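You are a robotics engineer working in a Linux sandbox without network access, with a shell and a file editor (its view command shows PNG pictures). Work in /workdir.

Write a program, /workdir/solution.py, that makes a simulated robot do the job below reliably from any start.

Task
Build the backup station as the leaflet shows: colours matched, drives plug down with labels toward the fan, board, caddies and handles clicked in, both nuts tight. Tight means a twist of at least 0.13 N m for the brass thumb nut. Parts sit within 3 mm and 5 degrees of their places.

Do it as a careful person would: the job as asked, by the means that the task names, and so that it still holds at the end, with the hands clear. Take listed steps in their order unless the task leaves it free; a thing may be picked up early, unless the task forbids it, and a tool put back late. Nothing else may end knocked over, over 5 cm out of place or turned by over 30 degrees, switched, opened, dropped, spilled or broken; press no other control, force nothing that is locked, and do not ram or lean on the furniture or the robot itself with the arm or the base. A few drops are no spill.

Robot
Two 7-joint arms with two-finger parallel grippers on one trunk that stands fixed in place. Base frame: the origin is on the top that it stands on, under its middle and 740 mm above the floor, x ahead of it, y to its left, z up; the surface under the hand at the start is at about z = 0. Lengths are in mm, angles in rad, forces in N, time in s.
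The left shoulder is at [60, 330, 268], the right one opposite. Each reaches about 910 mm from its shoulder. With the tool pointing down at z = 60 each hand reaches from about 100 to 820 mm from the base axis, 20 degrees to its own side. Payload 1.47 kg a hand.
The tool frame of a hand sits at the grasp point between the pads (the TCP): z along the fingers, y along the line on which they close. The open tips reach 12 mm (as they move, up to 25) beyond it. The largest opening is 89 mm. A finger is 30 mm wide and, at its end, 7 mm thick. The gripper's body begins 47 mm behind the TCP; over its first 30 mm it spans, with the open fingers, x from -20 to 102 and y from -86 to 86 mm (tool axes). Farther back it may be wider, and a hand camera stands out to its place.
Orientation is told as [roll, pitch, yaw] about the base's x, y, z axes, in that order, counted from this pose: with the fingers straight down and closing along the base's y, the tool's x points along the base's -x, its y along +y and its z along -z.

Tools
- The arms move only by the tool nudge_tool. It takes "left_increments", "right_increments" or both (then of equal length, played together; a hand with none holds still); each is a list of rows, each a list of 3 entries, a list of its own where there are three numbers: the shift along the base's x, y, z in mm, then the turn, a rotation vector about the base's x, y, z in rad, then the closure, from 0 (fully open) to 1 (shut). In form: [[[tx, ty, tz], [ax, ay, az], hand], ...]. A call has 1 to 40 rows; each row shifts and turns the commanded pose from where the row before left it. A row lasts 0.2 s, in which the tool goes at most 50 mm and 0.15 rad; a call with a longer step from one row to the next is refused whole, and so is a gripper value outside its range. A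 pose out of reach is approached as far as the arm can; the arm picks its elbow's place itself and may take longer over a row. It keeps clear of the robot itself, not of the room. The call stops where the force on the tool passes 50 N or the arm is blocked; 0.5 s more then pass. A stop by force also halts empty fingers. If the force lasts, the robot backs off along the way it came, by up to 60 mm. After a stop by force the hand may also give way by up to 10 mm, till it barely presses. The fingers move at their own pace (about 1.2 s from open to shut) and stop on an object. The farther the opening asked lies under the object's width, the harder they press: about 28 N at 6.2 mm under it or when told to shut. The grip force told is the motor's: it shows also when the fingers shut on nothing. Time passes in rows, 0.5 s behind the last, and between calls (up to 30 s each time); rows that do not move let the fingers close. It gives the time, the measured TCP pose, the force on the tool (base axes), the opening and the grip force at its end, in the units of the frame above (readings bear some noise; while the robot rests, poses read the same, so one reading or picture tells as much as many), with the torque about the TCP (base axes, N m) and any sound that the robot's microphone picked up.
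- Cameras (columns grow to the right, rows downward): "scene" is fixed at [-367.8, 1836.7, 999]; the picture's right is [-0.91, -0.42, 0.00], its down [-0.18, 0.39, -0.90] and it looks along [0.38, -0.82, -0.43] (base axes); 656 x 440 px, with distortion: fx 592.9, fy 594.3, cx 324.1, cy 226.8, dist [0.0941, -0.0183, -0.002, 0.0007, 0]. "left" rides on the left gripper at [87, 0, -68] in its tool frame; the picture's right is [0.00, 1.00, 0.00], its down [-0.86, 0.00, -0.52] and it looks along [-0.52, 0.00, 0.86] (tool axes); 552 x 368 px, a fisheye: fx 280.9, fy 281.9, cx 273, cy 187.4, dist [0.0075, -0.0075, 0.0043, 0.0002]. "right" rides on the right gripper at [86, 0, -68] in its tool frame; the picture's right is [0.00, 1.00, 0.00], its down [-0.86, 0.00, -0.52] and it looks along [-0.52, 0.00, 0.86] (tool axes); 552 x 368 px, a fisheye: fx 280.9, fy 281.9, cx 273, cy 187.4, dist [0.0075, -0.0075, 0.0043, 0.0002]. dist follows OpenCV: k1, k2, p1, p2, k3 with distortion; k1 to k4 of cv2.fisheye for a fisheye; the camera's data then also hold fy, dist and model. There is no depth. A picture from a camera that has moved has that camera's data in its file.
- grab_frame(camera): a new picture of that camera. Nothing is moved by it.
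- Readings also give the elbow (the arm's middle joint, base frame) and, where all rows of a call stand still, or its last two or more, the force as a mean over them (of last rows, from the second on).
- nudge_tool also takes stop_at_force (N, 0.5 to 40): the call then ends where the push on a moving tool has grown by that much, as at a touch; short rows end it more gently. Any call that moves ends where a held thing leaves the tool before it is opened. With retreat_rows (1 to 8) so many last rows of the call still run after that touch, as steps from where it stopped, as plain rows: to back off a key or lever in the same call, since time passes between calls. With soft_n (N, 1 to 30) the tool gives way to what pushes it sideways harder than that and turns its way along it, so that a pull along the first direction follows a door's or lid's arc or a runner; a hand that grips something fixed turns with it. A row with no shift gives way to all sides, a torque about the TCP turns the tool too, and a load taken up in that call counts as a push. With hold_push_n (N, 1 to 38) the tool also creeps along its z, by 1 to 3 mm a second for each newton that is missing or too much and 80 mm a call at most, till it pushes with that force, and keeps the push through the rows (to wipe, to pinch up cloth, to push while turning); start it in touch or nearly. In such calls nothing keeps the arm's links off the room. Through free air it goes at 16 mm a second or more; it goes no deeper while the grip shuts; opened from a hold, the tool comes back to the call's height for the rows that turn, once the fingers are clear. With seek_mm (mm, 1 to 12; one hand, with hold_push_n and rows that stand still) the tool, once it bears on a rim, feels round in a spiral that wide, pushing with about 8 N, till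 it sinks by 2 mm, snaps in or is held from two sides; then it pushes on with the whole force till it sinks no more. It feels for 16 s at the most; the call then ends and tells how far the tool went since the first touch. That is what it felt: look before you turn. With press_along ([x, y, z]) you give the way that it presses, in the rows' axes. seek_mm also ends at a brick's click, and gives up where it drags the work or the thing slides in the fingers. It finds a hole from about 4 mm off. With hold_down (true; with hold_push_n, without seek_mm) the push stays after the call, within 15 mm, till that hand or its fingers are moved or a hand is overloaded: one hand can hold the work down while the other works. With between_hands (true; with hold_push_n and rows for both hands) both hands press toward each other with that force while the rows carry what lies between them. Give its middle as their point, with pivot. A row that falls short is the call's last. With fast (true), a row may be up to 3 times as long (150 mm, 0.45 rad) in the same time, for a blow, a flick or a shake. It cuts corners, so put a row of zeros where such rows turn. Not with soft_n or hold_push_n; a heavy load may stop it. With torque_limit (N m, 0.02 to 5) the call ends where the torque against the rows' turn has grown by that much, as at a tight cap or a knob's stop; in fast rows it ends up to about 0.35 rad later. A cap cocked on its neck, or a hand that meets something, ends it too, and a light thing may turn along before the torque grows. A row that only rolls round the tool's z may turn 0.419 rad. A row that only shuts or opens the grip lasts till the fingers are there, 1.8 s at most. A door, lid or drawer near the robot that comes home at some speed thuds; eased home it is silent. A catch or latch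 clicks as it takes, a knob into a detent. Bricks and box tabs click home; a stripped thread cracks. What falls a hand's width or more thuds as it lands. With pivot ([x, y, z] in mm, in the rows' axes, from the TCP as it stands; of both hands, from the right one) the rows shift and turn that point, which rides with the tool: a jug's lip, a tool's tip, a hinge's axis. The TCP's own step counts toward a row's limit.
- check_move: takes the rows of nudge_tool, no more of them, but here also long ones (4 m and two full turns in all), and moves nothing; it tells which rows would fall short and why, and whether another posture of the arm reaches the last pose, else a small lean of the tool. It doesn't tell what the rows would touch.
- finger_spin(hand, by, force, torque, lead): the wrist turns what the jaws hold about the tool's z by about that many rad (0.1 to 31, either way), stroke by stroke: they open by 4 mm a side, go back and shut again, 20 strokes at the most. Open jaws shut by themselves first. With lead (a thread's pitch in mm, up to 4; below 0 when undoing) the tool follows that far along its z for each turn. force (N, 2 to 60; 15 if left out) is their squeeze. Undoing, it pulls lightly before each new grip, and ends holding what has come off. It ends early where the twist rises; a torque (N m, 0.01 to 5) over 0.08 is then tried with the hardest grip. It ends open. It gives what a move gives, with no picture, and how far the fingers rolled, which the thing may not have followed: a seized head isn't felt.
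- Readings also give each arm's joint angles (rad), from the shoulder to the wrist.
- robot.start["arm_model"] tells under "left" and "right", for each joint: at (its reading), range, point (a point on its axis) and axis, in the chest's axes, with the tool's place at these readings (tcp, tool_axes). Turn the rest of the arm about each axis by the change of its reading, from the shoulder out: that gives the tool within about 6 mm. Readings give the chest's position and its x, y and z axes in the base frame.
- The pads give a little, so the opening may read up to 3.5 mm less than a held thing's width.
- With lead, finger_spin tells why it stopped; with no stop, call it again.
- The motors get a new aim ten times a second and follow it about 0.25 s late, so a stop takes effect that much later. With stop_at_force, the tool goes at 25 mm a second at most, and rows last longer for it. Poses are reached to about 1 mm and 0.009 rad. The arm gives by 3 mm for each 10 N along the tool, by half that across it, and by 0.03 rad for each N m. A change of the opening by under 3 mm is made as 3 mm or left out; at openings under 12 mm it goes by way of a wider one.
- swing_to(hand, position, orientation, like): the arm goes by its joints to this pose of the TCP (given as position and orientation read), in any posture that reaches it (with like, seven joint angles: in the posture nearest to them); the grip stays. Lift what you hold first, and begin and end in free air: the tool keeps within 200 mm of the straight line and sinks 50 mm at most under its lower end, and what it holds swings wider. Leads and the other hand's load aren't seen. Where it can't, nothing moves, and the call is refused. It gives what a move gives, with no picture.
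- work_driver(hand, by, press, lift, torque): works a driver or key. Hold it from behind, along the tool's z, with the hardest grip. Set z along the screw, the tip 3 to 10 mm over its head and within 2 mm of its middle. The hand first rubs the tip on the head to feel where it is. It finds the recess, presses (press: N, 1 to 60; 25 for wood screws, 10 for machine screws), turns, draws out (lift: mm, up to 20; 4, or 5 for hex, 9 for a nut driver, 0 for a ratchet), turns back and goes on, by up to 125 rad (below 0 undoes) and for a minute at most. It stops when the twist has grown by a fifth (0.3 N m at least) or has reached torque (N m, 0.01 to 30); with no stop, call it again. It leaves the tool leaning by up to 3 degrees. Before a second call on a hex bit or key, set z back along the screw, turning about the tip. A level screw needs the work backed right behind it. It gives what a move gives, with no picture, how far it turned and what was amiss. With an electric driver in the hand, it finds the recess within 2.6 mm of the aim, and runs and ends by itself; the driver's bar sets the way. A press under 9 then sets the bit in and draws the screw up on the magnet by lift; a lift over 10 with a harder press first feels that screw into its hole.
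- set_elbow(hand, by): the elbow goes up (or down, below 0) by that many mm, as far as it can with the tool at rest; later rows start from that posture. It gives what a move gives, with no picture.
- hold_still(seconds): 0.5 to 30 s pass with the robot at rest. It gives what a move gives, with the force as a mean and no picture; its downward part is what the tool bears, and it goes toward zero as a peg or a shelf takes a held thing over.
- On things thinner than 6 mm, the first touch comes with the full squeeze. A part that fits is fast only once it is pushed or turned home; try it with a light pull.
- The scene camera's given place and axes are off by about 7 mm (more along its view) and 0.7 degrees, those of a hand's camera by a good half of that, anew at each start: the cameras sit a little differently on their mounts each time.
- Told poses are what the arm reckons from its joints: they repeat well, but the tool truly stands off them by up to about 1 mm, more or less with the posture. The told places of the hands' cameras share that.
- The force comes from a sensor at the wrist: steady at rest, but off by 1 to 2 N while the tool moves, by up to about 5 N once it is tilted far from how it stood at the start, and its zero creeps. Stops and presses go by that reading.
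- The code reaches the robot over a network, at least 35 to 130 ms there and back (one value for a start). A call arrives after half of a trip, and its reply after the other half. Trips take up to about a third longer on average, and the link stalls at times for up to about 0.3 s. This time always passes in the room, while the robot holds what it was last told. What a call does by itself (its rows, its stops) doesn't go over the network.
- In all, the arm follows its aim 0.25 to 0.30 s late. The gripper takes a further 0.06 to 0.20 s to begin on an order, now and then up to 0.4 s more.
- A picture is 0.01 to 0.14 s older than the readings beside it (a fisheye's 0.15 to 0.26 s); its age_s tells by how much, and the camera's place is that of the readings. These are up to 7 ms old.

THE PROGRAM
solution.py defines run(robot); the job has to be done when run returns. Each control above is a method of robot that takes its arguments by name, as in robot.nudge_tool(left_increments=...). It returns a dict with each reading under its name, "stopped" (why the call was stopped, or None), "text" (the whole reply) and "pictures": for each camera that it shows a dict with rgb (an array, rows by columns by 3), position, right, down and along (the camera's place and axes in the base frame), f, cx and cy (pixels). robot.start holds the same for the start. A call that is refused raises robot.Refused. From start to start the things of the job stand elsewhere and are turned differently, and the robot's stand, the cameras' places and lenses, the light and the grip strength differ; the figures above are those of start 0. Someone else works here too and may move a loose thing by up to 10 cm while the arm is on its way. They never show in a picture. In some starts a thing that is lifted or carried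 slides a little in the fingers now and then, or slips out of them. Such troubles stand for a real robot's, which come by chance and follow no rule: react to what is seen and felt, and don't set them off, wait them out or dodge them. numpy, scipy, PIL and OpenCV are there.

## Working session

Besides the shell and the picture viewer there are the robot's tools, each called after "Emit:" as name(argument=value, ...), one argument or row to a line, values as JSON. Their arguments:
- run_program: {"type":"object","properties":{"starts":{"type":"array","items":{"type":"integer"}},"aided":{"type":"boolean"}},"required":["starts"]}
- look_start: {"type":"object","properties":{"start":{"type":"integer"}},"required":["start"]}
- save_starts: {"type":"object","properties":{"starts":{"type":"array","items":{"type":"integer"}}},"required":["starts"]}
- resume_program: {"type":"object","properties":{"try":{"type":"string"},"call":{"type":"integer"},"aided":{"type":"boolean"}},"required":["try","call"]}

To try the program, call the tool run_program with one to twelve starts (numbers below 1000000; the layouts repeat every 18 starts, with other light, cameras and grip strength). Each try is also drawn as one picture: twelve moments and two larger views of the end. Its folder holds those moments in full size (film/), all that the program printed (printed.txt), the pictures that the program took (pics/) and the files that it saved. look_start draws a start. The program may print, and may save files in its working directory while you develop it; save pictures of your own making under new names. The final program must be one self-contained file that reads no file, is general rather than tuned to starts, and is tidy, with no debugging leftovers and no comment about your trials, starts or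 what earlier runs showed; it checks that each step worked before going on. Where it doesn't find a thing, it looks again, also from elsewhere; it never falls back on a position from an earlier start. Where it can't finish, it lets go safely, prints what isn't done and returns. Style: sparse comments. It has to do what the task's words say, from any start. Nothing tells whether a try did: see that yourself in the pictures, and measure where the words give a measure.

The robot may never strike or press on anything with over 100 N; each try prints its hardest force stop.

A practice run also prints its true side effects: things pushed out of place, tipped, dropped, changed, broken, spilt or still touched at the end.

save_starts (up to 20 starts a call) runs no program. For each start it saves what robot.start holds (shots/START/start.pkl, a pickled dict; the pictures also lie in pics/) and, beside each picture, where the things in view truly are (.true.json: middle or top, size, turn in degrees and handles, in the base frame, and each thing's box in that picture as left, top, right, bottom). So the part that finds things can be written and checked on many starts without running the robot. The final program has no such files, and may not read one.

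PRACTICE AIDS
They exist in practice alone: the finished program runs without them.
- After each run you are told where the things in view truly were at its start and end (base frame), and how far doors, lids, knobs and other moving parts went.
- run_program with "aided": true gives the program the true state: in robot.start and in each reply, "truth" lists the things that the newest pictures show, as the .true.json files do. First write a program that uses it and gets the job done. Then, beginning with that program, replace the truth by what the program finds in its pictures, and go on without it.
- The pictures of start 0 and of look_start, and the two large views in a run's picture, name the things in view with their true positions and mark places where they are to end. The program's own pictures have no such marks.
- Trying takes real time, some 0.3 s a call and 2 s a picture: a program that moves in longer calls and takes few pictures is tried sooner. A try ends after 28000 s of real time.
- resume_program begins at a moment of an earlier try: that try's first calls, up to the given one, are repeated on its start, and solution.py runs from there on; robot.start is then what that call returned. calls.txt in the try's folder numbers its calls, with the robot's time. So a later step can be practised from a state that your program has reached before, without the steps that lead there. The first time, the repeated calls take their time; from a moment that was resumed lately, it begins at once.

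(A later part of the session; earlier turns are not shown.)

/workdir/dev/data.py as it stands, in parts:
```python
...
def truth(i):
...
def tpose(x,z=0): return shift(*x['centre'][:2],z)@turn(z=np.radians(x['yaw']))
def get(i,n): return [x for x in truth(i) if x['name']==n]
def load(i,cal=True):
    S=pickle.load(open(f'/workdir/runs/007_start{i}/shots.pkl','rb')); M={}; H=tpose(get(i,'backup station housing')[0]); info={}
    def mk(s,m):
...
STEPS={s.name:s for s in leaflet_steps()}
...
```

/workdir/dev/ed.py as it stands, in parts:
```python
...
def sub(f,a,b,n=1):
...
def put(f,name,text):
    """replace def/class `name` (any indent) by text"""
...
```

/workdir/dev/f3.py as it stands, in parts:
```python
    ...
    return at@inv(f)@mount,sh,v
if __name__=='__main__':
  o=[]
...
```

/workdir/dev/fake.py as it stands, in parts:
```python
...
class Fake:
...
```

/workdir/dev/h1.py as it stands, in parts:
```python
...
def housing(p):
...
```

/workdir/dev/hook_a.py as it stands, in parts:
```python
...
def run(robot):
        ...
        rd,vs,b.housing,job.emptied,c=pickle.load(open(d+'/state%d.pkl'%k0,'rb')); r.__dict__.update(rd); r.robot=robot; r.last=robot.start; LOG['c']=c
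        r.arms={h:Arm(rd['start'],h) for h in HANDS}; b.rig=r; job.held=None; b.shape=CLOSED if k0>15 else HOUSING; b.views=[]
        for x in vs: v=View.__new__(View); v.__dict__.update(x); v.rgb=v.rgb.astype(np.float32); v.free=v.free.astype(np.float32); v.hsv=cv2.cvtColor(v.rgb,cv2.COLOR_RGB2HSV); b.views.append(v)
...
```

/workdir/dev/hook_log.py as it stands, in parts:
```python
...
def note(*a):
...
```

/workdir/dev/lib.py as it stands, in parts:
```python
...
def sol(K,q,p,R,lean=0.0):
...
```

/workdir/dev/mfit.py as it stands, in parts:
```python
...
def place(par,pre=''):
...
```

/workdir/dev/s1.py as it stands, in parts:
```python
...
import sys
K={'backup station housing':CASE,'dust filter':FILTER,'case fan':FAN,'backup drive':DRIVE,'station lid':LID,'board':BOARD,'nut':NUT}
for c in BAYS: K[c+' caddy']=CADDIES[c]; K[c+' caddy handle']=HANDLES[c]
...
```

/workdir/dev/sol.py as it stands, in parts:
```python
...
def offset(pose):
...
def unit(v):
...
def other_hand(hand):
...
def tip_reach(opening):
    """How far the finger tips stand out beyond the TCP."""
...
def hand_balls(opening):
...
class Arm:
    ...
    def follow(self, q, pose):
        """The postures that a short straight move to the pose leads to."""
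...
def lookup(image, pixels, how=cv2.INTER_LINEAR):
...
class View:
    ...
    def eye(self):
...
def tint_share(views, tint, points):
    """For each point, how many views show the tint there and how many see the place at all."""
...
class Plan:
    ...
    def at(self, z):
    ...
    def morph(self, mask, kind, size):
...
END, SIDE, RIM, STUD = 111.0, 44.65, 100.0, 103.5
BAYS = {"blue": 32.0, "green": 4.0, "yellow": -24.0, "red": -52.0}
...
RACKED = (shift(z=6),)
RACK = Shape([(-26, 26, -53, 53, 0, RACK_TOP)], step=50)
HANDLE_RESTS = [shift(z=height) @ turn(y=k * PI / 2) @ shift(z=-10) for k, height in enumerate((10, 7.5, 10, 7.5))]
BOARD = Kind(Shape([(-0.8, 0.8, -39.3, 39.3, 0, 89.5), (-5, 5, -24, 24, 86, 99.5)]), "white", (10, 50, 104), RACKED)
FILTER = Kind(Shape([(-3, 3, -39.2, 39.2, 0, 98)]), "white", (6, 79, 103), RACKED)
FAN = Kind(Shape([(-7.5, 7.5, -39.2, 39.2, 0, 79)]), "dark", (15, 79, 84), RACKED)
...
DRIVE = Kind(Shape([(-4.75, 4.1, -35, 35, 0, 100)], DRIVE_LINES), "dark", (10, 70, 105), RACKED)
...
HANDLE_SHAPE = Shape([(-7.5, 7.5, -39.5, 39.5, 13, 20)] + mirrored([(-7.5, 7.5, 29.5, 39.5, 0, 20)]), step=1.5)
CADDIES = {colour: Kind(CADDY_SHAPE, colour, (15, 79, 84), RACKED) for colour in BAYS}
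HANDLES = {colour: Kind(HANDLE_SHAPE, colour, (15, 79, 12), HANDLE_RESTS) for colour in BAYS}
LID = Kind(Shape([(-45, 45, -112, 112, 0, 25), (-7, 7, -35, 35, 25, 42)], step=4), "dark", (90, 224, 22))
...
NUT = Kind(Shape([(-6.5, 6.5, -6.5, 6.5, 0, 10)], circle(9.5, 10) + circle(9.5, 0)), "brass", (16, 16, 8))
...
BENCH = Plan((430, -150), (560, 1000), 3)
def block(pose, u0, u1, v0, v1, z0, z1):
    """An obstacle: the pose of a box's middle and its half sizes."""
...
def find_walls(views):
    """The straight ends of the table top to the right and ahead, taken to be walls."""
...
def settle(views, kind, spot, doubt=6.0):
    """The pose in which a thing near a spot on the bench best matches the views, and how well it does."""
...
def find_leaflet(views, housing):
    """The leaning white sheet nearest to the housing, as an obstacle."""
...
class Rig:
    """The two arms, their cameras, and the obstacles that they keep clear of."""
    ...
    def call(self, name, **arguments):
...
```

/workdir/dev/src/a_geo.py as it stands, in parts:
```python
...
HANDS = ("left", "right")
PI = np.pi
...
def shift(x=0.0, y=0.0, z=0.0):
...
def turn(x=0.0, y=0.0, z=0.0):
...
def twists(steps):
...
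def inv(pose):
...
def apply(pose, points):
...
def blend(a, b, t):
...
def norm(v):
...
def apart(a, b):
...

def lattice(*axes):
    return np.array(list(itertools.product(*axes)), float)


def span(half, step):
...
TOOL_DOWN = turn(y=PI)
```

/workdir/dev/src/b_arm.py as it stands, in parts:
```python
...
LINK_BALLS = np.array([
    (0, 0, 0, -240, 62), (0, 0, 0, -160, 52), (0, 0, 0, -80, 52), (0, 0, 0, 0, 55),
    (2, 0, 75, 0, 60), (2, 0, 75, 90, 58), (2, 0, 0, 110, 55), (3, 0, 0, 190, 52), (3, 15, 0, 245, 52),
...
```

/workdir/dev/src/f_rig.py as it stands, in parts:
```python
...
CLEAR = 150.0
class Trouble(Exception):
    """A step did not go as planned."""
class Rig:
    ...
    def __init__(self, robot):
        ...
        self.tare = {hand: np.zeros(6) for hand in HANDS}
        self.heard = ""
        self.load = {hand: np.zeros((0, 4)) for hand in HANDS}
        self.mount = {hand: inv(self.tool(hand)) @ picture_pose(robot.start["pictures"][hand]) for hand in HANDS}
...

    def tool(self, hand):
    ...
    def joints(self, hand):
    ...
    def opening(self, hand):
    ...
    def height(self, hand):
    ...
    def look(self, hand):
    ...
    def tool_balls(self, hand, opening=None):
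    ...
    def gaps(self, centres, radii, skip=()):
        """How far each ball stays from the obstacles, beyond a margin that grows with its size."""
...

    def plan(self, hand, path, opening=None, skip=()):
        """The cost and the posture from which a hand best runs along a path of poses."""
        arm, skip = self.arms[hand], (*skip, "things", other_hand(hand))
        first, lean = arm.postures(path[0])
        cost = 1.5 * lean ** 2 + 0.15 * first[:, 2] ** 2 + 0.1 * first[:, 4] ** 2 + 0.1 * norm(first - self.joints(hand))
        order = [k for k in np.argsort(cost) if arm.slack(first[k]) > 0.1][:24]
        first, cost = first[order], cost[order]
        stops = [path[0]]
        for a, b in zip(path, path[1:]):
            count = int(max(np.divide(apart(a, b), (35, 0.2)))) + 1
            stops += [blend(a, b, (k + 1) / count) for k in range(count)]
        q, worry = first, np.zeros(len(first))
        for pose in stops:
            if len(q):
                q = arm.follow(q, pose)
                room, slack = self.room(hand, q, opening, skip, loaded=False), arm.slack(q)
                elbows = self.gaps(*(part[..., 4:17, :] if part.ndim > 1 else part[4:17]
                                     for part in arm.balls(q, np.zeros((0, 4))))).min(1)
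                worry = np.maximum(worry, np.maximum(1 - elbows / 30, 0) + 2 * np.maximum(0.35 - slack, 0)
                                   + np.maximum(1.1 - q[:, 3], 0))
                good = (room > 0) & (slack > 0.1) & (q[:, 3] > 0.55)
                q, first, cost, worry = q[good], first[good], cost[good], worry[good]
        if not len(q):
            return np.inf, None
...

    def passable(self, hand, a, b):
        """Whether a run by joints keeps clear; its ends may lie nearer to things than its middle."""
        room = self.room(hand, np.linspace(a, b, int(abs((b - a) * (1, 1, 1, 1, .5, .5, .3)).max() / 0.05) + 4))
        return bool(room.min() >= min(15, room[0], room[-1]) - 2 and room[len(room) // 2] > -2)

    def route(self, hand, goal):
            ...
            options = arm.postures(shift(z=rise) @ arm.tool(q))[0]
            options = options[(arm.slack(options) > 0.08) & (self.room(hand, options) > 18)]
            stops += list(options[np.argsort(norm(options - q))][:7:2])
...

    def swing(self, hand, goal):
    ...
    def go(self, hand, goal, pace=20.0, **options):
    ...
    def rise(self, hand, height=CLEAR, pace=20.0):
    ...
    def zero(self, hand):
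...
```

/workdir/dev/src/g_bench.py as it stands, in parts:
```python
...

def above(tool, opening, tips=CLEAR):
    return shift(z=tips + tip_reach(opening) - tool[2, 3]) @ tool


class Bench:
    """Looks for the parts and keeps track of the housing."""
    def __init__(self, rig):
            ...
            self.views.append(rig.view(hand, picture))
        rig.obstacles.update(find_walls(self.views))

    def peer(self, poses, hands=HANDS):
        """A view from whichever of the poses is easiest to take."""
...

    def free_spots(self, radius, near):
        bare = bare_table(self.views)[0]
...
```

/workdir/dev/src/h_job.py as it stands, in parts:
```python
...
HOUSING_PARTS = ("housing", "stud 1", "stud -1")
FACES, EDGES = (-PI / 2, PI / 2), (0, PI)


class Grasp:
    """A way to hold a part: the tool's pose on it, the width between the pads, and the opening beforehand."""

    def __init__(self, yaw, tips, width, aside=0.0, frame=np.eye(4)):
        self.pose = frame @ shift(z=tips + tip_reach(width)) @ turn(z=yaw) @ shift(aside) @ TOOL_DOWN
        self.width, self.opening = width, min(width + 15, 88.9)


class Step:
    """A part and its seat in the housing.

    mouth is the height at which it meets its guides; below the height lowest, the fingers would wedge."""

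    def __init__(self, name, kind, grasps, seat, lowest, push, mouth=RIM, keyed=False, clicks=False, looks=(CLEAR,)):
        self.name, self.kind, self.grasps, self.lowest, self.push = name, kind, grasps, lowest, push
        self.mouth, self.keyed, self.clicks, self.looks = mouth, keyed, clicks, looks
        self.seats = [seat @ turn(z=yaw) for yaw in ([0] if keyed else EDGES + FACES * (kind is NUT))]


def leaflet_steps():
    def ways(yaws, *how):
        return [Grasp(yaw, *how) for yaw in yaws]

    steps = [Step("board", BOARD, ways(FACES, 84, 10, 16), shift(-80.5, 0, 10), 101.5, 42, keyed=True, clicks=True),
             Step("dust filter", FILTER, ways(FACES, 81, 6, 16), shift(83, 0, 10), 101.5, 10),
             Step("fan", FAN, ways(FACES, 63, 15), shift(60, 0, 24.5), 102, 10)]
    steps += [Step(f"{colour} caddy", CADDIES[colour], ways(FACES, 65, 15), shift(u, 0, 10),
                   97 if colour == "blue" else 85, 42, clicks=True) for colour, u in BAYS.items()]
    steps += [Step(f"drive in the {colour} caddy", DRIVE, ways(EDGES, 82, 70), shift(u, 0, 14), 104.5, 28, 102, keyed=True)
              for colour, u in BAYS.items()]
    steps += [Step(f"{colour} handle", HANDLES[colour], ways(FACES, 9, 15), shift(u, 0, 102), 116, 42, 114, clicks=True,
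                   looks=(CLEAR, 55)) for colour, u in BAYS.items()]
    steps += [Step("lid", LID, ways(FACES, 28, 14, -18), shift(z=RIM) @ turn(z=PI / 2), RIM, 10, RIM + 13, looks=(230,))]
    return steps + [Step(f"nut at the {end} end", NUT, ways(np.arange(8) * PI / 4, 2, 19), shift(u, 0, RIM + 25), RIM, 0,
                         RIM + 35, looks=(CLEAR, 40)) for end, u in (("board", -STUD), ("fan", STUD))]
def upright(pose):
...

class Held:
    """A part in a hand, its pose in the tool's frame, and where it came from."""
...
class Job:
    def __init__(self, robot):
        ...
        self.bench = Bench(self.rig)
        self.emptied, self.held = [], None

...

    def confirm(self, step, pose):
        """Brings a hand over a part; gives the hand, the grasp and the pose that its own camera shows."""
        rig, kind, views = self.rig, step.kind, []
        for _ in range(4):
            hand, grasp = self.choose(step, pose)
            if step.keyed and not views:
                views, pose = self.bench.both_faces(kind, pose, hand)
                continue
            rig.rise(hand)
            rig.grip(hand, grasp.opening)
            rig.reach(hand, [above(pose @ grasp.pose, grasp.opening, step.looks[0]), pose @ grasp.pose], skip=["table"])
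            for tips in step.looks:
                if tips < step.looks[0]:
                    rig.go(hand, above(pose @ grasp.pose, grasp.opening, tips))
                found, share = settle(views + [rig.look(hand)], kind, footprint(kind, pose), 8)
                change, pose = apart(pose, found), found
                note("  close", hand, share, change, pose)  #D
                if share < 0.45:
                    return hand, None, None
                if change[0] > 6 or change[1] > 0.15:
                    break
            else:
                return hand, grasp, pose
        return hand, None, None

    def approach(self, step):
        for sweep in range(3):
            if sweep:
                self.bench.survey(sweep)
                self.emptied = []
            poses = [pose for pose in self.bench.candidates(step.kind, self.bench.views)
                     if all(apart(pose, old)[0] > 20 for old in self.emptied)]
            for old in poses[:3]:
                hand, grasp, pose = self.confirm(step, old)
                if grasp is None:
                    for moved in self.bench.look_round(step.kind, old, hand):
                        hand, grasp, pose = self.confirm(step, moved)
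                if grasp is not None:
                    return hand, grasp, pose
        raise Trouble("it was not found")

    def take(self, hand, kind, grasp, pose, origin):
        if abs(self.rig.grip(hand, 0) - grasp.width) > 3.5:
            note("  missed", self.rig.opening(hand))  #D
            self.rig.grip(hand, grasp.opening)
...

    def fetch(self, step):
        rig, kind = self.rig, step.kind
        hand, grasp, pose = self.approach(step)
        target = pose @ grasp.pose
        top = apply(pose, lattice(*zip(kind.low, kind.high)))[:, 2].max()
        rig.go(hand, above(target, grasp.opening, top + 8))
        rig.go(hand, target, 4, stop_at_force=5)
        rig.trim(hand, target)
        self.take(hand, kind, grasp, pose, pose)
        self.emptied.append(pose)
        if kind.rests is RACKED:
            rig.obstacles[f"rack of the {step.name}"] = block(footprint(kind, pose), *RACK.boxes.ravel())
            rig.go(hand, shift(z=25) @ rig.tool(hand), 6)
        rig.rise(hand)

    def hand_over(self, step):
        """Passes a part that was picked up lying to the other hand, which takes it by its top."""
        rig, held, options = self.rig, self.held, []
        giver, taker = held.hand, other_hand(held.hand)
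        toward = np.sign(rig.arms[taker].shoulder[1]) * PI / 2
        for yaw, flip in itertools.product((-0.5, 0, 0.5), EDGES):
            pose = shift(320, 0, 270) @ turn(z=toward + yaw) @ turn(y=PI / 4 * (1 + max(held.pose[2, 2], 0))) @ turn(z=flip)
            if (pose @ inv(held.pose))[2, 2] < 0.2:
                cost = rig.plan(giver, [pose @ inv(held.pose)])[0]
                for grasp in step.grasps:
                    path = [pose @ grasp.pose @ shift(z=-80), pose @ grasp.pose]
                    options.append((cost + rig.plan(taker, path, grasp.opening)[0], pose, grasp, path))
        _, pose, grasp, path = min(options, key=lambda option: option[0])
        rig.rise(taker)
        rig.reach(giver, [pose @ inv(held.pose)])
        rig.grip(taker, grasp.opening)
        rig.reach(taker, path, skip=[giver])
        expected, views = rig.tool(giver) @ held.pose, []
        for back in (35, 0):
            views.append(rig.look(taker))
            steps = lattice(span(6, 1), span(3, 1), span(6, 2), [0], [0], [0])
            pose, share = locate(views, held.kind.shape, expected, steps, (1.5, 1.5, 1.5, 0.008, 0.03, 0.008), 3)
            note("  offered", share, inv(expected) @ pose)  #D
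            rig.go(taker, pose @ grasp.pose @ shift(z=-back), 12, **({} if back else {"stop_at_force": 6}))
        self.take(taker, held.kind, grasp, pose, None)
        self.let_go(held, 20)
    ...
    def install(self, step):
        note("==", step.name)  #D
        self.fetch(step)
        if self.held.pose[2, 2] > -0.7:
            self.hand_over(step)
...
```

```bash
cd /workdir/dev; cat > e.py <<'EOF'
from ed import *
sub('a_geo.py','''def lattice(''','''def waypoints(path):
    stops = [path[0]]
    for a, b in zip(path, path[1:]):
        count = int(max(np.divide(apart(a, b), (35, 0.2)))) + 1
        stops += [blend(a, b, (k + 1) / count) for k in range(count)]
    return stops


def lattice(''')
sub('f_rig.py','''        self.heard = ""
''','''        self.heard, self.parking, self.refused = "", {}, []
''')
put('f_rig.py','room','''
    def room(self, hand, q, tool_balls, skip=(), beside=None):
        """The least spare room of an arm in each posture, with the other arm as it is or in the posture beside."""
        centres, radii = self.arms[hand].balls(q, tool_balls)
        gap = self.gaps(centres[:, 4:], radii[4:], skip).min(1)
        if hand not in skip:
            own = norm(centres[:, 17:, None] - centres[:, None, :8]) - radii[17:, None] - radii[:8]
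            gap = np.minimum(gap, own.min((1, 2)) - 8)
        other = other_hand(hand)
        if other not in skip:
            beside = self.joints(other) if beside is None else beside
            others, sizes = self.arms[other].balls(beside[None], self.tool_balls(other))
            big = sizes > 8
            between = norm(centres[:, :, None] - others[:, None, big]) - radii[:, None] - sizes[big]
            gap = np.minimum(gap, between.min((1, 2)) - 12)
        for arm, posture in self.refused:
            gap[(arm == hand) & (abs(q - posture).max(1) < 0.12)] = -20
        return gap
''')
put('f_rig.py','plan','''
    def plan(self, hand, path, opening=None, skip=()):
        """The cost and the posture from which a hand best runs along a path of poses, with the other arm parked."""
        arm, beside = self.arms[hand], self.parking.get(other_hand(hand))
        fingers = hand_balls(self.opening(hand) if opening is None else opening)
        first, lean = arm.postures(path[0])
        cost = 1.5 * lean ** 2 + 0.15 * first[:, 2] ** 2 + 0.1 * first[:, 4] ** 2 + 0.1 * norm(first - self.joints(hand))
        order = [k for k in np.argsort(cost) if arm.slack(first[k]) > 0.1][:24]
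        q, first, cost, worry = first[order], first[order], cost[order], np.zeros(len(order))
        for pose in waypoints(path):
            if len(q):
                q = arm.follow(q, pose)
                room, slack = self.room(hand, q, fingers, (*skip, "things"), beside), arm.slack(q)
                centres, radii = arm.balls(q, fingers[:0])
                elbows = self.gaps(centres[:, 4:17], radii[4:17]).min(1)
                worry = np.maximum(worry, np.maximum(1 - elbows / 30, 0) + 2 * np.maximum(0.35 - slack, 0)
                                   + np.maximum(1.1 - q[:, 3], 0))
                good = (room > 0) & (slack > 0.1) & (q[:, 3] > 0.55)
                q, first, cost, worry = q[good], first[good], cost[good], worry[good]
        if not len(q):
            return np.inf, None
        return (cost + worry).min(), first[(cost + worry).argmin()]
''')
sub('f_rig.py','''        room = self.room(hand, np.linspace(a, b, int(abs((b - a) * (1, 1, 1, 1, .5, .5, .3)).max() / 0.05) + 4))
''','''        count = int(abs((b - a) * (1, 1, 1, 1, 0.5, 0.5, 0.3)).max() / 0.05) + 4
        room = self.room(hand, np.linspace(a, b, count), self.tool_balls(hand))
''')
sub('f_rig.py','(self.room(hand, options) > 18)','(self.room(hand, options, self.tool_balls(hand)) > 18)')
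sub('f_rig.py','''< 0.3:
                    raise
''','''< 0.3:
                    self.refused += [(hand, stops[0]), (hand, goal)]
                    raise
''')
put('f_rig.py','park','''
    def find_parking(self):
        for hand in HANDS:
            x, y, _ = self.arms[hand].shoulder
            postures = [self.plan(hand, [shift(x + 230, y * out, 360) @ turn(z=PI) @ TOOL_DOWN], skip=[other_hand(hand)])[1]
                        for out in (1.3, 1.1, 0.9, 0.7)]
            self.parking[hand] = next((q for q in postures if q is not None and self.room(
                hand, q[None], self.tool_balls(hand), HANDS)[0] > 15), self.joints(hand))

    def park(self, hand):
        if abs(self.parking[hand] - self.joints(hand)).max() > 0.1:
            self.rise(hand)
            self.swing(hand, self.parking[hand])
''')
put('f_rig.py','reach','''
    def reach(self, hand, path, skip=()):
        """Brings a hand to the first pose of a path, in a posture fit for the rest of it."""
        posture, other = self.plan(hand, path, skip=skip)[1], other_hand(hand)
        if posture is None:
            raise Trouble(f"the {hand} hand cannot get there")
        way = np.linspace(self.joints(hand), posture, 8)[1:]
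        for pose in waypoints(path):
            way = np.vstack([way, self.arms[hand].follow(way[-1:], pose)])
        if other not in skip and self.room(hand, way, self.tool_balls(hand), (*self.obstacles, hand)).min() < 70:
            self.park(other)
        self.swing(hand, posture)
''')
sub('g_bench.py','''        rig.obstacles.update(find_walls(self.views))
''','''        rig.obstacles.update(find_walls(self.views))
        rig.find_parking()
''')
put('g_bench.py','above','''
def above(tool, opening, tips=CLEAR):
    """The tool drawn back along its fingers till their tips are at a height."""
    return tool @ shift(z=(tips - tool[2, 3]) / tool[2, 2] - tip_reach(opening))
''')
put('g_bench.py','free_spots','''
    def free_spots(self, kind, hand):
        """Footprints on the bare bench between the arms, the roomiest first."""
        for y in (self.housing[1, 3] / 2 + 220, self.housing[1, 3] / 2 - 60):
            self.views += self.peer([shift(270, y, 330) @ turn(z=PI) @ turn(y=0.1) @ TOOL_DOWN], [hand])
        hits, seen = tint_share(self.views[-2:], "table", BENCH.at(0))
        taken = BENCH.morph((hits < 0.5) | (hits < 0.45 * seen), cv2.MORPH_OPEN, 9)
        room = cv2.distanceTransform(np.uint8(~taken), cv2.DIST_L2, 5) * BENCH.step
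        spots = twists(lattice(range(200, 460, 20), range(-300, 320, 20), [0], [0], [0], span(PI, PI / 4)[1:]))
        spine = apply(spots, lattice([0], span(kind.high[1], kind.high[1] / 3), [0]))[..., :2]
        room = lookup(room, (spine - BENCH.xy[0, 0])[..., ::-1] / BENCH.step).min(1) - kind.patch[0] / 2
        merit = np.minimum(room, 40) - 0.05 * norm(spots[:, :2, 3] - (330, 0))
        found = []
        for k in np.argsort(-merit):
            if room[k] > 12 and len(found) < 16 and all(np.greater(apart(spots[k], spot), (70, 0.5)).any() for spot in found):
                found.append(spots[k])
        return found
''')
put('h_job.py','Grasp','''
class Grasp:
    """A way to hold a part: the tool's pose on it, the width between the pads, and the opening beforehand."""

    def __init__(self, yaw, tips, width, aside=0.0, frame=np.eye(4), lean=0.0):
        self.pose = (frame @ shift(z=tips + 15 * abs(np.sin(lean))) @ turn(z=yaw) @ turn(y=lean)
                     @ shift(aside, 0, tip_reach(width)) @ TOOL_DOWN)
        self.width, self.opening = width, min(width + 15, 88.9)
''')
sub('h_job.py','''class Held:''','''def bench_grasps(kind, pose, leans):
    """Grasps for a part that lies on the bench: by its ends, and for a handle also across its bar."""
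    frame = inv(pose) @ footprint(kind, pose)
    grasps = [Grasp(yaw, 2, 2 * kind.high[1], 0, frame, lean) for yaw in EDGES for lean in leans]
    if kind.shape is HANDLE_SHAPE and len(leans) > 1:
        x, _, z = apply(inv(frame), [(0, 0, 16.5)])[0]
        width = 15 if abs(pose[2, 2]) > 0.7 else 7
        grasps += [Grasp(yaw, max(z - 8, 1.5), width, 0, frame @ shift(x), lean) for yaw in FACES for lean in leans]
    return grasps


class Held:''')
put('h_job.py','choose','''
    def onward_cost(self, step, pose, hand, grasp):
        """The cost of bringing a part so taken to its seat, by the other hand if it is lying."""
        if upright(pose):
            return self.best_seat(step, hand, grasp.pose, grasp.width)[0]
        if grasp.pose[2, 0] > 0.5:
            return np.inf
        return min(self.best_seat(step, other_hand(hand), way.pose, way.width)[0] for way in step.grasps)

    def choose(self, step, pose, direct=True):
        """The easiest hand and grasp for a part, and whether they serve for more than to move it to a better place."""
        if direct:
            grasps = step.grasps if upright(pose) else bench_grasps(step.kind, pose, [0])
        else:
            grasps = step.leaning_grasps if upright(pose) else bench_grasps(step.kind, pose, LEANS)
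        options = [(np.inf, None, None)]
        for hand, grasp in itertools.product(HANDS, grasps):
            hover = above(pose @ grasp.pose, grasp.opening, step.looks[0])
            cost = self.rig.plan(hand, [hover, pose @ grasp.pose], grasp.opening, ["table"])[0]
            if cost < np.inf:
                cost += np.minimum(apart(hover, self.rig.tool(hand)), (100, 1)) @ (0.003, 0.3)
                cost += self.onward_cost(step, pose, hand, grasp) if direct else 6 * hover[2, 2]
                cost += 3 * sum(hand == old and apart(hover, way)[1] < 0.2 for old, way in self.missed)
                options.append((cost, hand, grasp))
        cost, hand, grasp = min(options, key=lambda option: option[0])
        return cost < np.inf and (hand, grasp, direct)
''')
put('h_job.py','confirm','''
    def confirm(self, step, pose):
        """Brings a hand over a part; gives the choice of grasp, and the pose that the hand's camera shows, if any."""
        rig, kind, views = self.rig, step.kind, []
        for _ in range(4):
            choice = self.choose(step, pose) or self.choose(step, pose, False)
            if not choice:
                break
            hand, grasp, _ = choice
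            if step.keyed and not views:
                views, pose = self.bench.both_faces(kind, pose, hand)
                continue
            rig.rise(hand)
            rig.grip(hand, grasp.opening)
            rig.reach(hand, [above(pose @ grasp.pose, grasp.opening, step.looks[0]), pose @ grasp.pose], ["table"])
            for tips in step.looks:
                if tips < step.looks[0]:
                    rig.go(hand, above(pose @ grasp.pose, grasp.opening, tips))
                found, share = settle(views + [rig.look(hand)], kind, footprint(kind, pose), 8)
                if not step.keyed:
                    found = min((found @ turn(z=yaw) for yaw in EDGES), key=lambda way: apart(pose, way)[1])
                change, pose = apart(pose, found), found
                note("  close", hand, choice[2], share, change, pose)  #D
                if share < 0.4:
                    return choice, None
                if change[0] > 6 or change[1] > 0.15:
                    break
            else:
                return choice, pose
        return choice, None
''')
put('h_job.py','approach','''
    def approach(self, step):
        for sweep in range(3):
            if sweep:
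                self.bench.survey(sweep)
                self.emptied = []
            poses = [pose for pose in self.bench.candidates(step.kind, self.bench.views)
                     if all(apart(pose, old)[0] > 20 for old in self.emptied)]
            for old in [self.put_aside] * (self.put_aside is not None) + poses[:3]:
                self.put_aside = None
                choice, pose = self.confirm(step, old)
                if choice and pose is None:
                    for moved in self.bench.look_round(step.kind, old, choice[0]):
                        choice, pose = self.confirm(step, moved)
                if pose is not None:
                    self.emptied += [old, pose]
                    return choice, pose
        raise Trouble("it was not found within reach")
''')
put('h_job.py','fetch','''
    def fetch(self, step):
        """Picks a part up; tells whether it is held in a way that leads to its seat."""
        rig, kind = self.rig, step.kind
        (hand, grasp, direct), pose = self.approach(step)
        target = pose @ grasp.pose
        top = apply(pose, lattice(*zip(kind.low, kind.high)))[:, 2].max()
        self.missed.append((hand, target))
        rig.go(hand, above(target, grasp.opening, top + 8 + 15 * abs(target[2, 0])))
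        rig.go(hand, target, 4, stop_at_force=5)
        rig.trim(hand, target)
        self.take(hand, kind, grasp, pose, pose)
        self.missed.pop()
        if kind.rests is RACKED:
            rig.obstacles[f"rack of the {step.name}"] = block(footprint(kind, pose), *RACK.boxes.ravel())
            rig.go(hand, shift(z=25) @ rig.tool(hand), 6)
        elif not direct:
            rig.go(hand, above(rig.tool(hand), grasp.width))
        rig.rise(hand)
        return direct

    def put_down(self, pose):
        """Sets the held part on the bench or in its rack."""
        rig, held, hand = self.rig, self.held, self.held.hand
        target = pose @ inv(held.pose)
        rig.reach(hand, [shift(z=CLEAR) @ target, target], ["table"])
        rig.go(hand, shift(z=35) @ target)
        rig.zero(hand)
        rig.sink(hand, 38, 3, 3)
        if rig.height(hand) > target[2, 3] + 12:
            raise Trouble("something is in the way where it was to be put down")
        self.put_aside = shift(z=target[2, 3] - rig.height(hand)) @ rig.tool(hand) @ held.pose
        self.let_go(held, 12)
        rig.rise(hand)

    def relocate(self, step):
        """Moves the held part to a free place from which it can be taken in a better way."""
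        held = self.held
        rest = inv(footprint(held.kind, held.origin)) @ held.origin
        for spot in self.bench.free_spots(held.kind, other_hand(held.hand)):
            target = spot @ rest @ inv(held.pose)
            if self.rig.plan(held.hand, [shift(z=CLEAR) @ target, target], skip=["table"])[0] < np.inf and self.choose(step, spot @ rest):
                note("  relocate", spot)  #D
                return self.put_down(spot @ rest)
        raise Trouble("there is no free place to turn it round")
''')
sub('h_job.py','self.emptied, self.held = [], None','self.emptied, self.missed, self.held, self.put_aside = [], [], None, None')
sub('h_job.py','''FACES, EDGES = (-PI / 2, PI / 2), (0, PI)
''','''FACES, EDGES = (-PI / 2, PI / 2), (0, PI)
LEANS = span(0.7, 0.35)
''')
put('h_job.py','Step','''
class Step:
    """A part, how it is held, and its seat in the housing.

    mouth is the height at which it meets its guides; below the height lowest, the fingers would wedge."""

    def __init__(self, name, kind, hold, seat, lowest, push, mouth=RIM, keyed=False, clicks=False, looks=(CLEAR,)):
        self.name, self.kind, self.lowest, self.push = name, kind, lowest, push
        self.mouth, self.keyed, self.clicks, self.looks = mouth, keyed, clicks, looks
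        self.grasps = [Grasp(yaw, *hold[1:]) for yaw in hold[0]]
        self.leaning_grasps = [Grasp(yaw, *hold[1:], lean=lean) for yaw in hold[0] for lean in LEANS if kind.rests is not RACKED]
        self.seats = [seat @ turn(z=yaw) for yaw in ([0] if keyed else EDGES + FACES * (kind is NUT))]
''')
put('h_job.py','leaflet_steps','''
def leaflet_steps():
    steps = [Step("board", BOARD, (FACES, 84, 10, 16), shift(-80.5, 0, 10), 101.5, 42, keyed=True, clicks=True),
             Step("dust filter", FILTER, (FACES, 81, 6, 16), shift(83, 0, 10), 101.5, 10),
             Step("fan", FAN, (FACES, 63, 15), shift(60, 0, 24.5), 102, 10)]
    steps += [Step(f"{colour} caddy", CADDIES[colour], (FACES, 65, 15), shift(u, 0, 10), 97 if colour == "blue" else 85, 42,
                   clicks=True) for colour, u in BAYS.items()]
    steps += [Step(f"drive in the {colour} caddy", DRIVE, (EDGES, 82, 70), shift(u, 0, 14), 104.5, 28, 102, keyed=True)
              for colour, u in BAYS.items()]
    steps += [Step(f"{colour} handle", HANDLES[colour], (FACES, 9, 15), shift(u, 0, 102), 116, 42, 114, clicks=True,
                   looks=(CLEAR, 55)) for colour, u in BAYS.items()]
    steps += [Step("lid", LID, (FACES, 27, 14, -18), shift(z=RIM) @ turn(z=PI / 2), RIM, 10, RIM + 13, looks=(230,))]
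    return steps + [Step(f"nut at the {end} end", NUT, (np.arange(8) * PI / 4, 1.5, 19), shift(u, 0, RIM + 25), RIM, 0,
                         RIM + 35, looks=(CLEAR, 40)) for end, u in (("board", -STUD), ("fan", STUD))]
''')
sub('h_job.py','''        self.fetch(step)
''','''        while not self.fetch(step):
            self.relocate(step)
''')
sub('h_job.py','cost = rig.plan(giver, [pose @ inv(held.pose)])[0]','cost = rig.plan(giver, [pose @ inv(held.pose)])[0]')
sub('h_job.py','rig.plan(taker, path, grasp.opening)[0]','rig.plan(taker, path, grasp.opening, [giver])[0]')
EOF
./py e.py; sed -i 's/job.held=None; b.shape/job.held=job.put_aside=None; job.missed=[]; r.refused=[]; r.parking={}; r.find_parking(); b.shape/' hook_a.py; ./mk hook_log.py hook_a.py; cat > feas.py <<'EOF'
from data import *
from fake import Fake
import sys
sol.note=sol.trace=sol.record=lambda *a:None
S=leaflet_steps()
def mkjob(i):
    f=Fake(i); j=Job(f); H=tpose(get(i,'backup station housing')[0]); j.bench.place_housing(H); j.rig.obstacles.update(find_leaflet(j.bench.views,H)); return j
if __name__=='__main__':
  for i in map(int,sys.argv[1:]):
    j=mkjob(i); o=[]; t=time.time()
    def show(n,s,p):
        c=j.choose(s,p) or j.choose(s,p,False)
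        o.append(n+':'+('NONE' if not c else c[0][0]+('' if c[2] else '*w%d,%.1f'%(c[1].width,(p@c[1].pose)[2,0]))))
    for x in truth(i):
        n=x['name']; P=tpose(x)
        if 'handle' in n:
            s=STEPS[n.replace(' caddy','')]
            for k in ((1,3) if x['centre'][2]<9 else (0,2)): show(n[0]+str(k),s,P@turn(z=PI/2*(x['size'][0]>x['size'][1]))@HANDLE_RESTS[k])
        elif 'lid' in n: show('L',STEPS['lid'],P@turn(z=PI/2))
        elif n=='backup drive':
            for y in EDGES: show('D',S[7],P@shift(z=6)@turn(z=y))
        elif n=='dust filter':
            show('F',S[1],P@shift(z=6))
            for y in EDGES: show('B',S[0],P@shift(-36,0,6)@turn(z=y))
    print(i,'leaflet' in j.rig.obstacles,' '.join(o),'%.0fs'%(time.time()-t),flush=True)
EOF
(./py feas.py 0 1 2 3 4 5 6 7 8 > /tmp/f1 2>&1 &  ./py feas.py 9 10 11 12 13 14 15 16 17 > /tmp/f2 2>&1; wait; cat /tmp/f1 /tmp/f2)
```

```text
0 True D:l D:l D:l D:l D:l D:l D:l D:l F:r B:r B:r L:l r1:l*w7,-0.0 r3:l*w7,-0.0 y1:l y3:l g1:r g3:r b1:r b3:r 3s
1 True D:l D:l D:l D:l D:l D:l D:l D:l F:r B:r B:r L:l r0:l r2:l y1:l y3:l g0:r g2:l b1:l b3:r*w79,0.3 3s
2 True D:l D:l D:l D:l D:l D:l D:l D:r F:r B:r B:r L:l r1:r r3:r y0:l y2:l g1:l g3:r b1:r b3:l 3s
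3 True D:l D:l D:l D:l D:l D:l D:l D:l F:r B:r B:r L:l r1:l*w7,-0.0 r3:l*w7,0.3 y1:l y3:r*w79,-0.3 g1:l g3:l b1:r b3:r 4s
4 True D:l D:l D:l D:l D:l D:l D:l D:l F:r B:r B:r L:l r1:l r3:r*w79,0.3 y1:l y3:l g0:r g2:l b0:l b2:l 3s
5 True D:l D:l D:l D:l D:l D:l D:l D:l F:r B:r B:r L:l r1:r r3:l y1:r y3:l g1:r g3:l b1:l b3:l 3s
6 True D:l D:l D:l D:l D:l D:l D:l D:l F:r B:r B:r L:l r1:r r3:l*w79,-0.0 y1:l*w79,-0.6 y3:l*w7,-0.0 g1:r g3:r b1:l*w7,0.3 b3:l 4s
7 True D:l D:l D:l D:l D:r D:l D:l D:r F:r B:r B:r L:l r1:l*w79,-0.0 r3:l y0:r y2:r g1:r*w79,0.3 g3:l b0:l b2:r 4s
8 True D:l D:l D:l D:l D:l D:l D:l D:l F:r B:r B:r L:l r1:l r3:l y1:r y3:r g1:r g3:l*w7,-0.0 b1:l b3:l 3s
9 True D:l D:l D:l D:l D:l D:l D:l D:l F:r B:r B:r L:l r1:r r3:r y1:r y3:r g1:r*w79,-0.3 g3:r*w79,-0.3 b1:r b3:r 4s
10 True D:l D:l D:l D:l D:l D:l D:l D:l F:r B:r B:r L:l r1:r r3:r y1:l y3:l g1:r g3:r b1:r b3:l 3s
11 True D:r D:r D:r D:r D:r D:r D:r D:r F:r B:r B:r L:r r1:r r3:r y1:l y3:l*w79,0.3 g1:l g3:l b1:l b3:l 3s
12 True D:l D:l D:l D:l D:l D:l D:l D:l F:r B:r B:r L:r r1:r*w7,0.3 r3:r*w7,0.3 y1:r y3:r g1:l g3:l b1:l b3:r*w7,-0.3 4s
13 True D:r D:r D:r D:r D:r D:r D:r D:r F:r B:r B:r L:r r1:l r3:l y1:l y3:l g1:l g3:l b1:l b3:l 3s
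14 True D:l D:l D:l D:l D:l D:l D:l D:r F:r B:r B:r L:l r1:r r3:l y1:l y3:l g1:r g3:r b1:l b3:l*w7,0.3 3s
15 True D:l D:l D:l D:l D:r D:l D:l D:r F:r B:r B:r L:r r1:r*w7,-0.0 r3:r y1:l y3:r g1:r g3:r b1:r b3:r 4s
16 True D:l D:l D:l D:l D:r D:l D:l D:r F:r B:r B:r L:r r1:r r3:r y1:l y3:l g1:l g3:l b1:r b3:l 3s
17 True D:r D:r D:r D:r D:r D:r D:r D:r F:r B:r B:r L:r r1:l r3:l y1:l y3:l g1:l g3:l b1:l b3:l*w79,0.3 3s
```

```bash
cd /workdir/dev; echo "RESUME=('012_start27',12)" >> ../solution.py
```

```text
(no output)
```

Emit:
resume_program(
  try="012_start27",
  call=632,
)

```text
start 27: the program ran to its end; ended at 913 s after 10 calls; force stops 0; side effects: none; picture: runs/014_start27/film.png
truly, at the start (base frame, mm): backup station housing middle [473.0, -23.0, 68.0], turned 99.0 degrees; backup drive middle [522.0, 310.0, 56.0], turned -88.0 degrees; backup drive middle [523.0, 272.0, 56.0], turned 92.0 degrees; backup drive middle [525.0, 234.0, 56.0], turned 92.0 degrees; backup drive middle [526.0, 196.0, 56.0], turned -88.0 degrees; case fan middle [528.0, 153.0, 46.0], turned -88.0 degrees; dust filter middle [439.0, -401.0, 55.0], turned -72.0 degrees; station lid middle [214.0, -42.0, 21.0], turned -104.0 degrees; red caddy middle [388.0, -240.0, 52.0], turned -72.0 degrees; red caddy handle middle [261.0, 226.0, 8.0], turned 65.0 degrees; yellow caddy middle [415.0, -326.0, 52.0], turned -72.0 degrees; yellow caddy handle middle [325.0, 150.0, 8.0], turned 106.0 degrees; green caddy middle [374.0, -197.0, 52.0], turned -72.0 degrees; green caddy handle middle [174.0, 315.0, 8.0], turned 139.0 degrees; blue caddy middle [402.0, -283.0, 52.0], turned -72.0 degrees; blue caddy handle middle [367.0, 252.0, 8.0], turned 104.0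 degrees
truly, at the end (base frame, mm): backup station housing middle [473.0, -24.0, 68.0], turned 99.0 degrees; backup drive middle [467.0, 8.0, 64.0], turned 99.0 degrees; backup drive middle [471.0, -19.0, 64.0], turned 99.0 degrees; backup drive middle [480.0, -74.0, 64.0], turned 99.0 degrees; backup drive middle [476.0, -47.0, 64.0], turned 99.0 degrees; case fan middle [463.0, 37.0, 64.0], turned -81.0 degrees; dust filter middle [459.0, 59.0, 59.0], turned -81.0 degrees; station lid middle [214.0, -42.0, 21.0], turned -104.0 degrees; red caddy middle [481.0, -75.0, 56.0], turned -81.0 degrees; red caddy handle middle [261.0, 226.0, 8.0], turned 65.0 degrees; yellow caddy middle [476.0, -47.0, 56.0], turned -81.0 degrees; yellow caddy handle middle [325.0, 150.0, 8.0], turned 106.0 degrees; green caddy middle [472.0, -20.0, 56.0], turned -81.0 degrees; green caddy handle middle [174.0, 315.0, 8.0], turned 139.0 degrees; blue caddy middle [468.0, 8.0, 56.0], turned -81.0 degrees; blue caddy handle middle [468.0, 8.0, 112.0], turned 99.0 degrees
```

```bash
cd /workdir/dev; ./lg ../runs/014_start27 | grep -v -E 'push|housing 0|bore' | cut -c1-330; tail -4 ../runs/014_start27/log.txt | cut -c1-200
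```

```text
c632 p-1 == green handle
c632 p-1 candidates [[0.54 [183.2 309.6]]]
c633 p-1 refused left [-0.4 -0.76 -0.01 2.29 -0.0 1.61 -0.4] [0.58 -0.69 -0.25 2.81 2.95 -1.01 2.92] [0.69 0.24 0.0 1.9 -0.0 0.99 2.11]
c634 p-1 refused left [0.08 -0.72 -0.12 2.55 1.48 0.3 1.27] [0.58 -0.69 -0.25 2.81 2.95 -1.01 2.92] [0.69 0.24 0.0 1.9 -0.0 0.99 2.11]
c635 p-1 refused left [0.32 -0.7 -0.18 2.68 2.23 -0.35 2.08] [0.58 -0.69 -0.25 2.81 2.95 -1.01 2.92] [0.69 0.24 0.0 1.9 -0.0 0.99 2.11]
c636 p-1 refused left [0.43 -0.69 -0.21 2.74 2.61 -0.67 2.47] [0.58 -0.69 -0.25 2.81 2.95 -1.01 2.92] [0.69 0.24 0.0 1.9 -0.0 0.99 2.11]
c637 p-1 refused left [0.45 -0.69 -0.2 2.77 2.81 -0.83 2.65] [0.58 -0.69 -0.25 2.81 2.95 -1.01 2.92] [0.69 0.24 0.0 1.9 -0.0 0.99 2.11]
c637 p-1 nfirm
  File "solution.py", line 783, in call
    raise Trouble(f"{name} was refused: {refusal}") from None
<run_path>.Trouble: swing_to was refused: it found no way there; nothing moved
```

```bash
cd /workdir/dev; cat > t.py <<'EOF'
from data import *
from fake import Fake
np.set_printoptions(suppress=True,linewidth=200,precision=1)
f=Fake(9); r=Rig(f)
for q in ([0.45,-0.69,-0.2,2.77,2.81,-0.83,2.65],[0.58,-0.69,-0.25,2.81,2.95,-1.01,2.92]):
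  for w in (22,88):
    c,ra=r.arms['left'].balls(np.array([q]),hand_balls(w)); c=c[0]
    d=norm(c[17:,None]-c[:14])-ra[17:,None]-ra[:14]; print(w,offset(r.arms['left'].tool(np.array(q))@TOOL_DOWN))
    for k in np.argsort(d.ravel())[:2]:
        i,j=np.unravel_index(k,d.shape); print('  ',d[i,j].round(),i+17,j,c[i+17],c[j])
EOF
./py t.py; grep -c . ../runs/014_start27/log.txt
```

```text
22 [249.8 339.6 170.8  -0.3  -0.2   2.2]
   56.0 36 3 [206.2 328.  298.4] [ 60.  330.1 268.1]
   57.0 53 3 [204.4 331.9 336.5] [ 60.  330.1 268.1]
88 [249.8 339.6 170.8  -0.3  -0.2   2.2]
   56.0 36 3 [206.2 328.  298.4] [ 60.  330.1 268.1]
   57.0 53 3 [204.4 331.9 336.5] [ 60.  330.1 268.1]
22 [177.7 316.1 162.8  -0.   -0.    2.4]
   11.0 55 3 [148.3 340.7 272.7] [ 60.  330.1 268.1]
   12.0 54 3 [148.4 340.7 254.7] [ 60.  330.1 268.1]
88 [177.7 316.1 162.8  -0.   -0.    2.4]
   11.0 55 3 [148.3 340.7 272.7] [ 60.  330.1 268.1]
   12.0 54 3 [148.4 340.7 254.7] [ 60.  330.1 268.1]
19
```

```bash
cd /workdir/dev; cat > hook_c.py <<'EOF'
def probe(job):
    r=job.rig
    def gapinfo(h,q):
        c,ra=r.arms[h].balls(q[None],r.tool_balls(h)); c=c[0]; o,ro=r.arms[other_hand(h)].balls(r.joints(other_hand(h))[None],hand_balls(88))
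        out=[]
        for n,d in (('own',(norm(c[17:,None]-c[:8])-ra[17:,None]-ra[:8])),('oth',norm(c[17:,None]-o[0])-ra[17:,None]-ro)):
            i,j=np.unravel_index(d.argmin(),d.shape); out.append((round(d.min()),n,int(i+17),int(j)))
        g=r.gaps(c,ra,[k for k in r.obstacles if k!='mast'])+(ra/11)**2; out.append((round(g.min()),'mast',int(g.argmin())))
        return min(out)
    for h,w,a,b,yaw,lean in (('right',88,(300,200,160),(60,330,160),-2.6,0),('right',22,(280,315,60),(60,330,60),PI/2+.8,0),('right',22,(280,280,60),(60,330,60),-0.3,0),('right',88,(260,-30,110),(0,0,110),-PI/2,0),('right',22,(260,-30,110),(0,0,110),PI,0),
                    ('left',88,(300,330,60),(60,330,60),PI/2,0),('left',22,(300,330,60),(60,330,60),PI,0),('left',22,(300,330,160),(60,330,160),PI,0),('left',22,(300,330,60),(60,330,60),PI,-.6)):
        try:
            r.rise(h); r.park(other_hand(h)); r.grip(h,w); R=turn(z=yaw)@turn(y=lean)@TOOL_DOWN; a=np.array(a,float); d=unit(np.subtract(b,a))
            r.reach(h,[shift(a[0],a[1],180)@R,shift(*a)@R,shift(*(a+50*d))@R]); r.go(h,shift(*a)@R); q=r.joints(h); ok=None
            for k in range(70):
                q=r.arms[h].follow(q[None],shift(*(a+d*4*k))@R)[0]; g=gapinfo(h,q)
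                if g[0]>62: continue
                if g[0]<0 or r.arms[h].slack(q)<.03: g=('end',g); break
                P=r.arms[h].tool(q)
                try: r.call('swing_to',hand=h,position=P[:3,3].tolist(),orientation=Rotation.from_matrix((P@TOOL_DOWN)[:3,:3]).as_euler('xyz').tolist(),like=q.tolist()); ok=g
                except Trouble: break
            note('probe',h,w,yaw,lean,'ok',str(ok),'refused',str(g),r.tool(h)[:3,3]); r.go(h,shift(*a)@R)
        except Trouble as e: note('probe',h,str(e))
Job.install=lambda job,s:(probe(job),1/0)
RESUME=('012_start27',12)
EOF
./mk hook_log.py hook_a.py hook_c.py
```

```text
(no output)
```

Emit:
resume_program(
  try="012_start27",
  call=632,
)

```text
start 27: the program ran to its end; ended at 1030 s after 126 calls; force stops 0; side effects: none; picture: runs/015_start27/film.png
truly, at the start (base frame, mm): backup station housing middle [473.0, -23.0, 68.0], turned 99.0 degrees; backup drive middle [522.0, 310.0, 56.0], turned -88.0 degrees; backup drive middle [523.0, 272.0, 56.0], turned 92.0 degrees; backup drive middle [525.0, 234.0, 56.0], turned 92.0 degrees; backup drive middle [526.0, 196.0, 56.0], turned -88.0 degrees; case fan middle [528.0, 153.0, 46.0], turned -88.0 degrees; dust filter middle [439.0, -401.0, 55.0], turned -72.0 degrees; station lid middle [214.0, -42.0, 21.0], turned -104.0 degrees; red caddy middle [388.0, -240.0, 52.0], turned -72.0 degrees; red caddy handle middle [261.0, 226.0, 8.0], turned 65.0 degrees; yellow caddy middle [415.0, -326.0, 52.0], turned -72.0 degrees; yellow caddy handle middle [325.0, 150.0, 8.0], turned 106.0 degrees; green caddy middle [374.0, -197.0, 52.0], turned -72.0 degrees; green caddy handle middle [174.0, 315.0, 8.0], turned 139.0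 degrees; blue caddy middle [402.0, -283.0, 52.0], turned -72.0 degrees; blue caddy handle middle [367.0, 252.0, 8.0], turned 104.0 degrees
truly, at the end (base frame, mm): backup station housing middle [473.0, -24.0, 68.0], turned 99.0 degrees; backup drive middle [467.0, 8.0, 64.0], turned 99.0 degrees; backup drive middle [471.0, -19.0, 64.0], turned 99.0 degrees; backup drive middle [480.0, -74.0, 64.0], turned 99.0 degrees; backup drive middle [476.0, -47.0, 64.0], turned 99.0 degrees; case fan middle [463.0, 37.0, 64.0], turned -81.0 degrees; dust filter middle [459.0, 59.0, 59.0], turned -81.0 degrees; station lid middle [140.0, -54.0, 21.0], turned -101.0 degrees; red caddy middle [481.0, -75.0, 56.0], turned -81.0 degrees; red caddy handle middle [261.0, 226.0, 8.0], turned 65.0 degrees; yellow caddy middle [476.0, -47.0, 56.0], turned -81.0 degrees; yellow caddy handle middle [325.0, 150.0, 8.0], turned 106.0 degrees; green caddy middle [472.0, -20.0, 56.0], turned -81.0 degrees; green caddy handle middle [174.0, 315.0, 8.0], turned 139.0 degrees; blue caddy middle [468.0, 8.0, 56.0], turned -81.0 degrees; blue caddy handle middle [468.0, 8.0, 112.0], turned 99.0 degrees
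```

```bash
cd /workdir/dev; ./lg ../runs/015_start27 | cut -c1-200
```

```text
c651 p-1 probe right 88 -2.6 0 ok (5, 'oth', 55, 4) refused (1, 'oth', 55, 4) [205.0 251.3 159.8]
c653 p-1 probe right the right hand cannot get there
c670 p-1 probe right 22 -0.3 0 ok (18, 'oth', 17, 4) refused (15, 'oth', 17, 4) [237.2 290.4 60.2]
c694 p-1 probe right 88 -1.57 0 ok (0, 'mast', 17) refused ('end', (-3, 'mast', 17)) [176.8 -20.4 109.5]
c717 p-1 probe right 22 3.14 0 ok (0, 'mast', 17) refused ('end', (-4, 'mast', 17)) [176.1 -20.2 109.7]
c722 p-1 probe left the left hand cannot get there
c723 p-1 probe left the left hand cannot get there
c739 p-1 probe left 22 3.14 0 ok (12, 'own', 55, 3) refused (8, 'own', 55, 3) [188.4 330.5 160.3]
c753 p-1 probe left 22 3.14 -0.6 ok (28, 'own', 37, 0) refused (24, 'own', 37, 0) [172.7 330.1 60.5]
c754 p-1 Traceback (most recent call last):
```

```bash
cd /workdir/dev; cat > e.py <<'EOF'
from ed import *
sub('f_rig.py','own.min((1, 2)) - 8','own.min((1, 2)) - 18')
sub('f_rig.py','between.min((1, 2)) - 12','between.min((1, 2)) - 18')
sub('b_arm.py','(0, 0, 0, -240, 62)','(0, 0, 0, -225, 68)')
EOF
./py e.py; ./mk hook_log.py hook_a.py;  ./py feas.py 3 6 9 11 12 | sed 's/D:. //g'; echo "RESUME=('012_start27',12)" >> ../solution.py
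```

```text
3 True F:r B:r B:r L:l r1:l*w7,-0.0 r3:l*w7,0.3 y1:l y3:r*w79,-0.3 g1:l g3:l b1:r b3:r 4s
6 True F:r B:r B:r L:l r1:r r3:l*w79,-0.0 y1:l*w79,-0.6 y3:l*w79,-0.6 g1:r g3:r b1:l*w7,0.3 b3:l 5s
9 True F:r B:r B:r L:l r1:r r3:r y1:r y3:r g1:r*w79,-0.3 g3:r*w79,-0.3 b1:r b3:r 4s
11 True F:r B:r B:r L:r r1:r r3:r y1:l y3:l*w79,0.3 g1:l g3:l b1:l b3:l 3s
12 True F:r B:r B:r L:r r1:r*w7,0.3 r3:r*w7,0.3 y1:r*w7,-0.0 y3:l g1:l g3:l b1:l b3:l*w79,-0.3 5s
```

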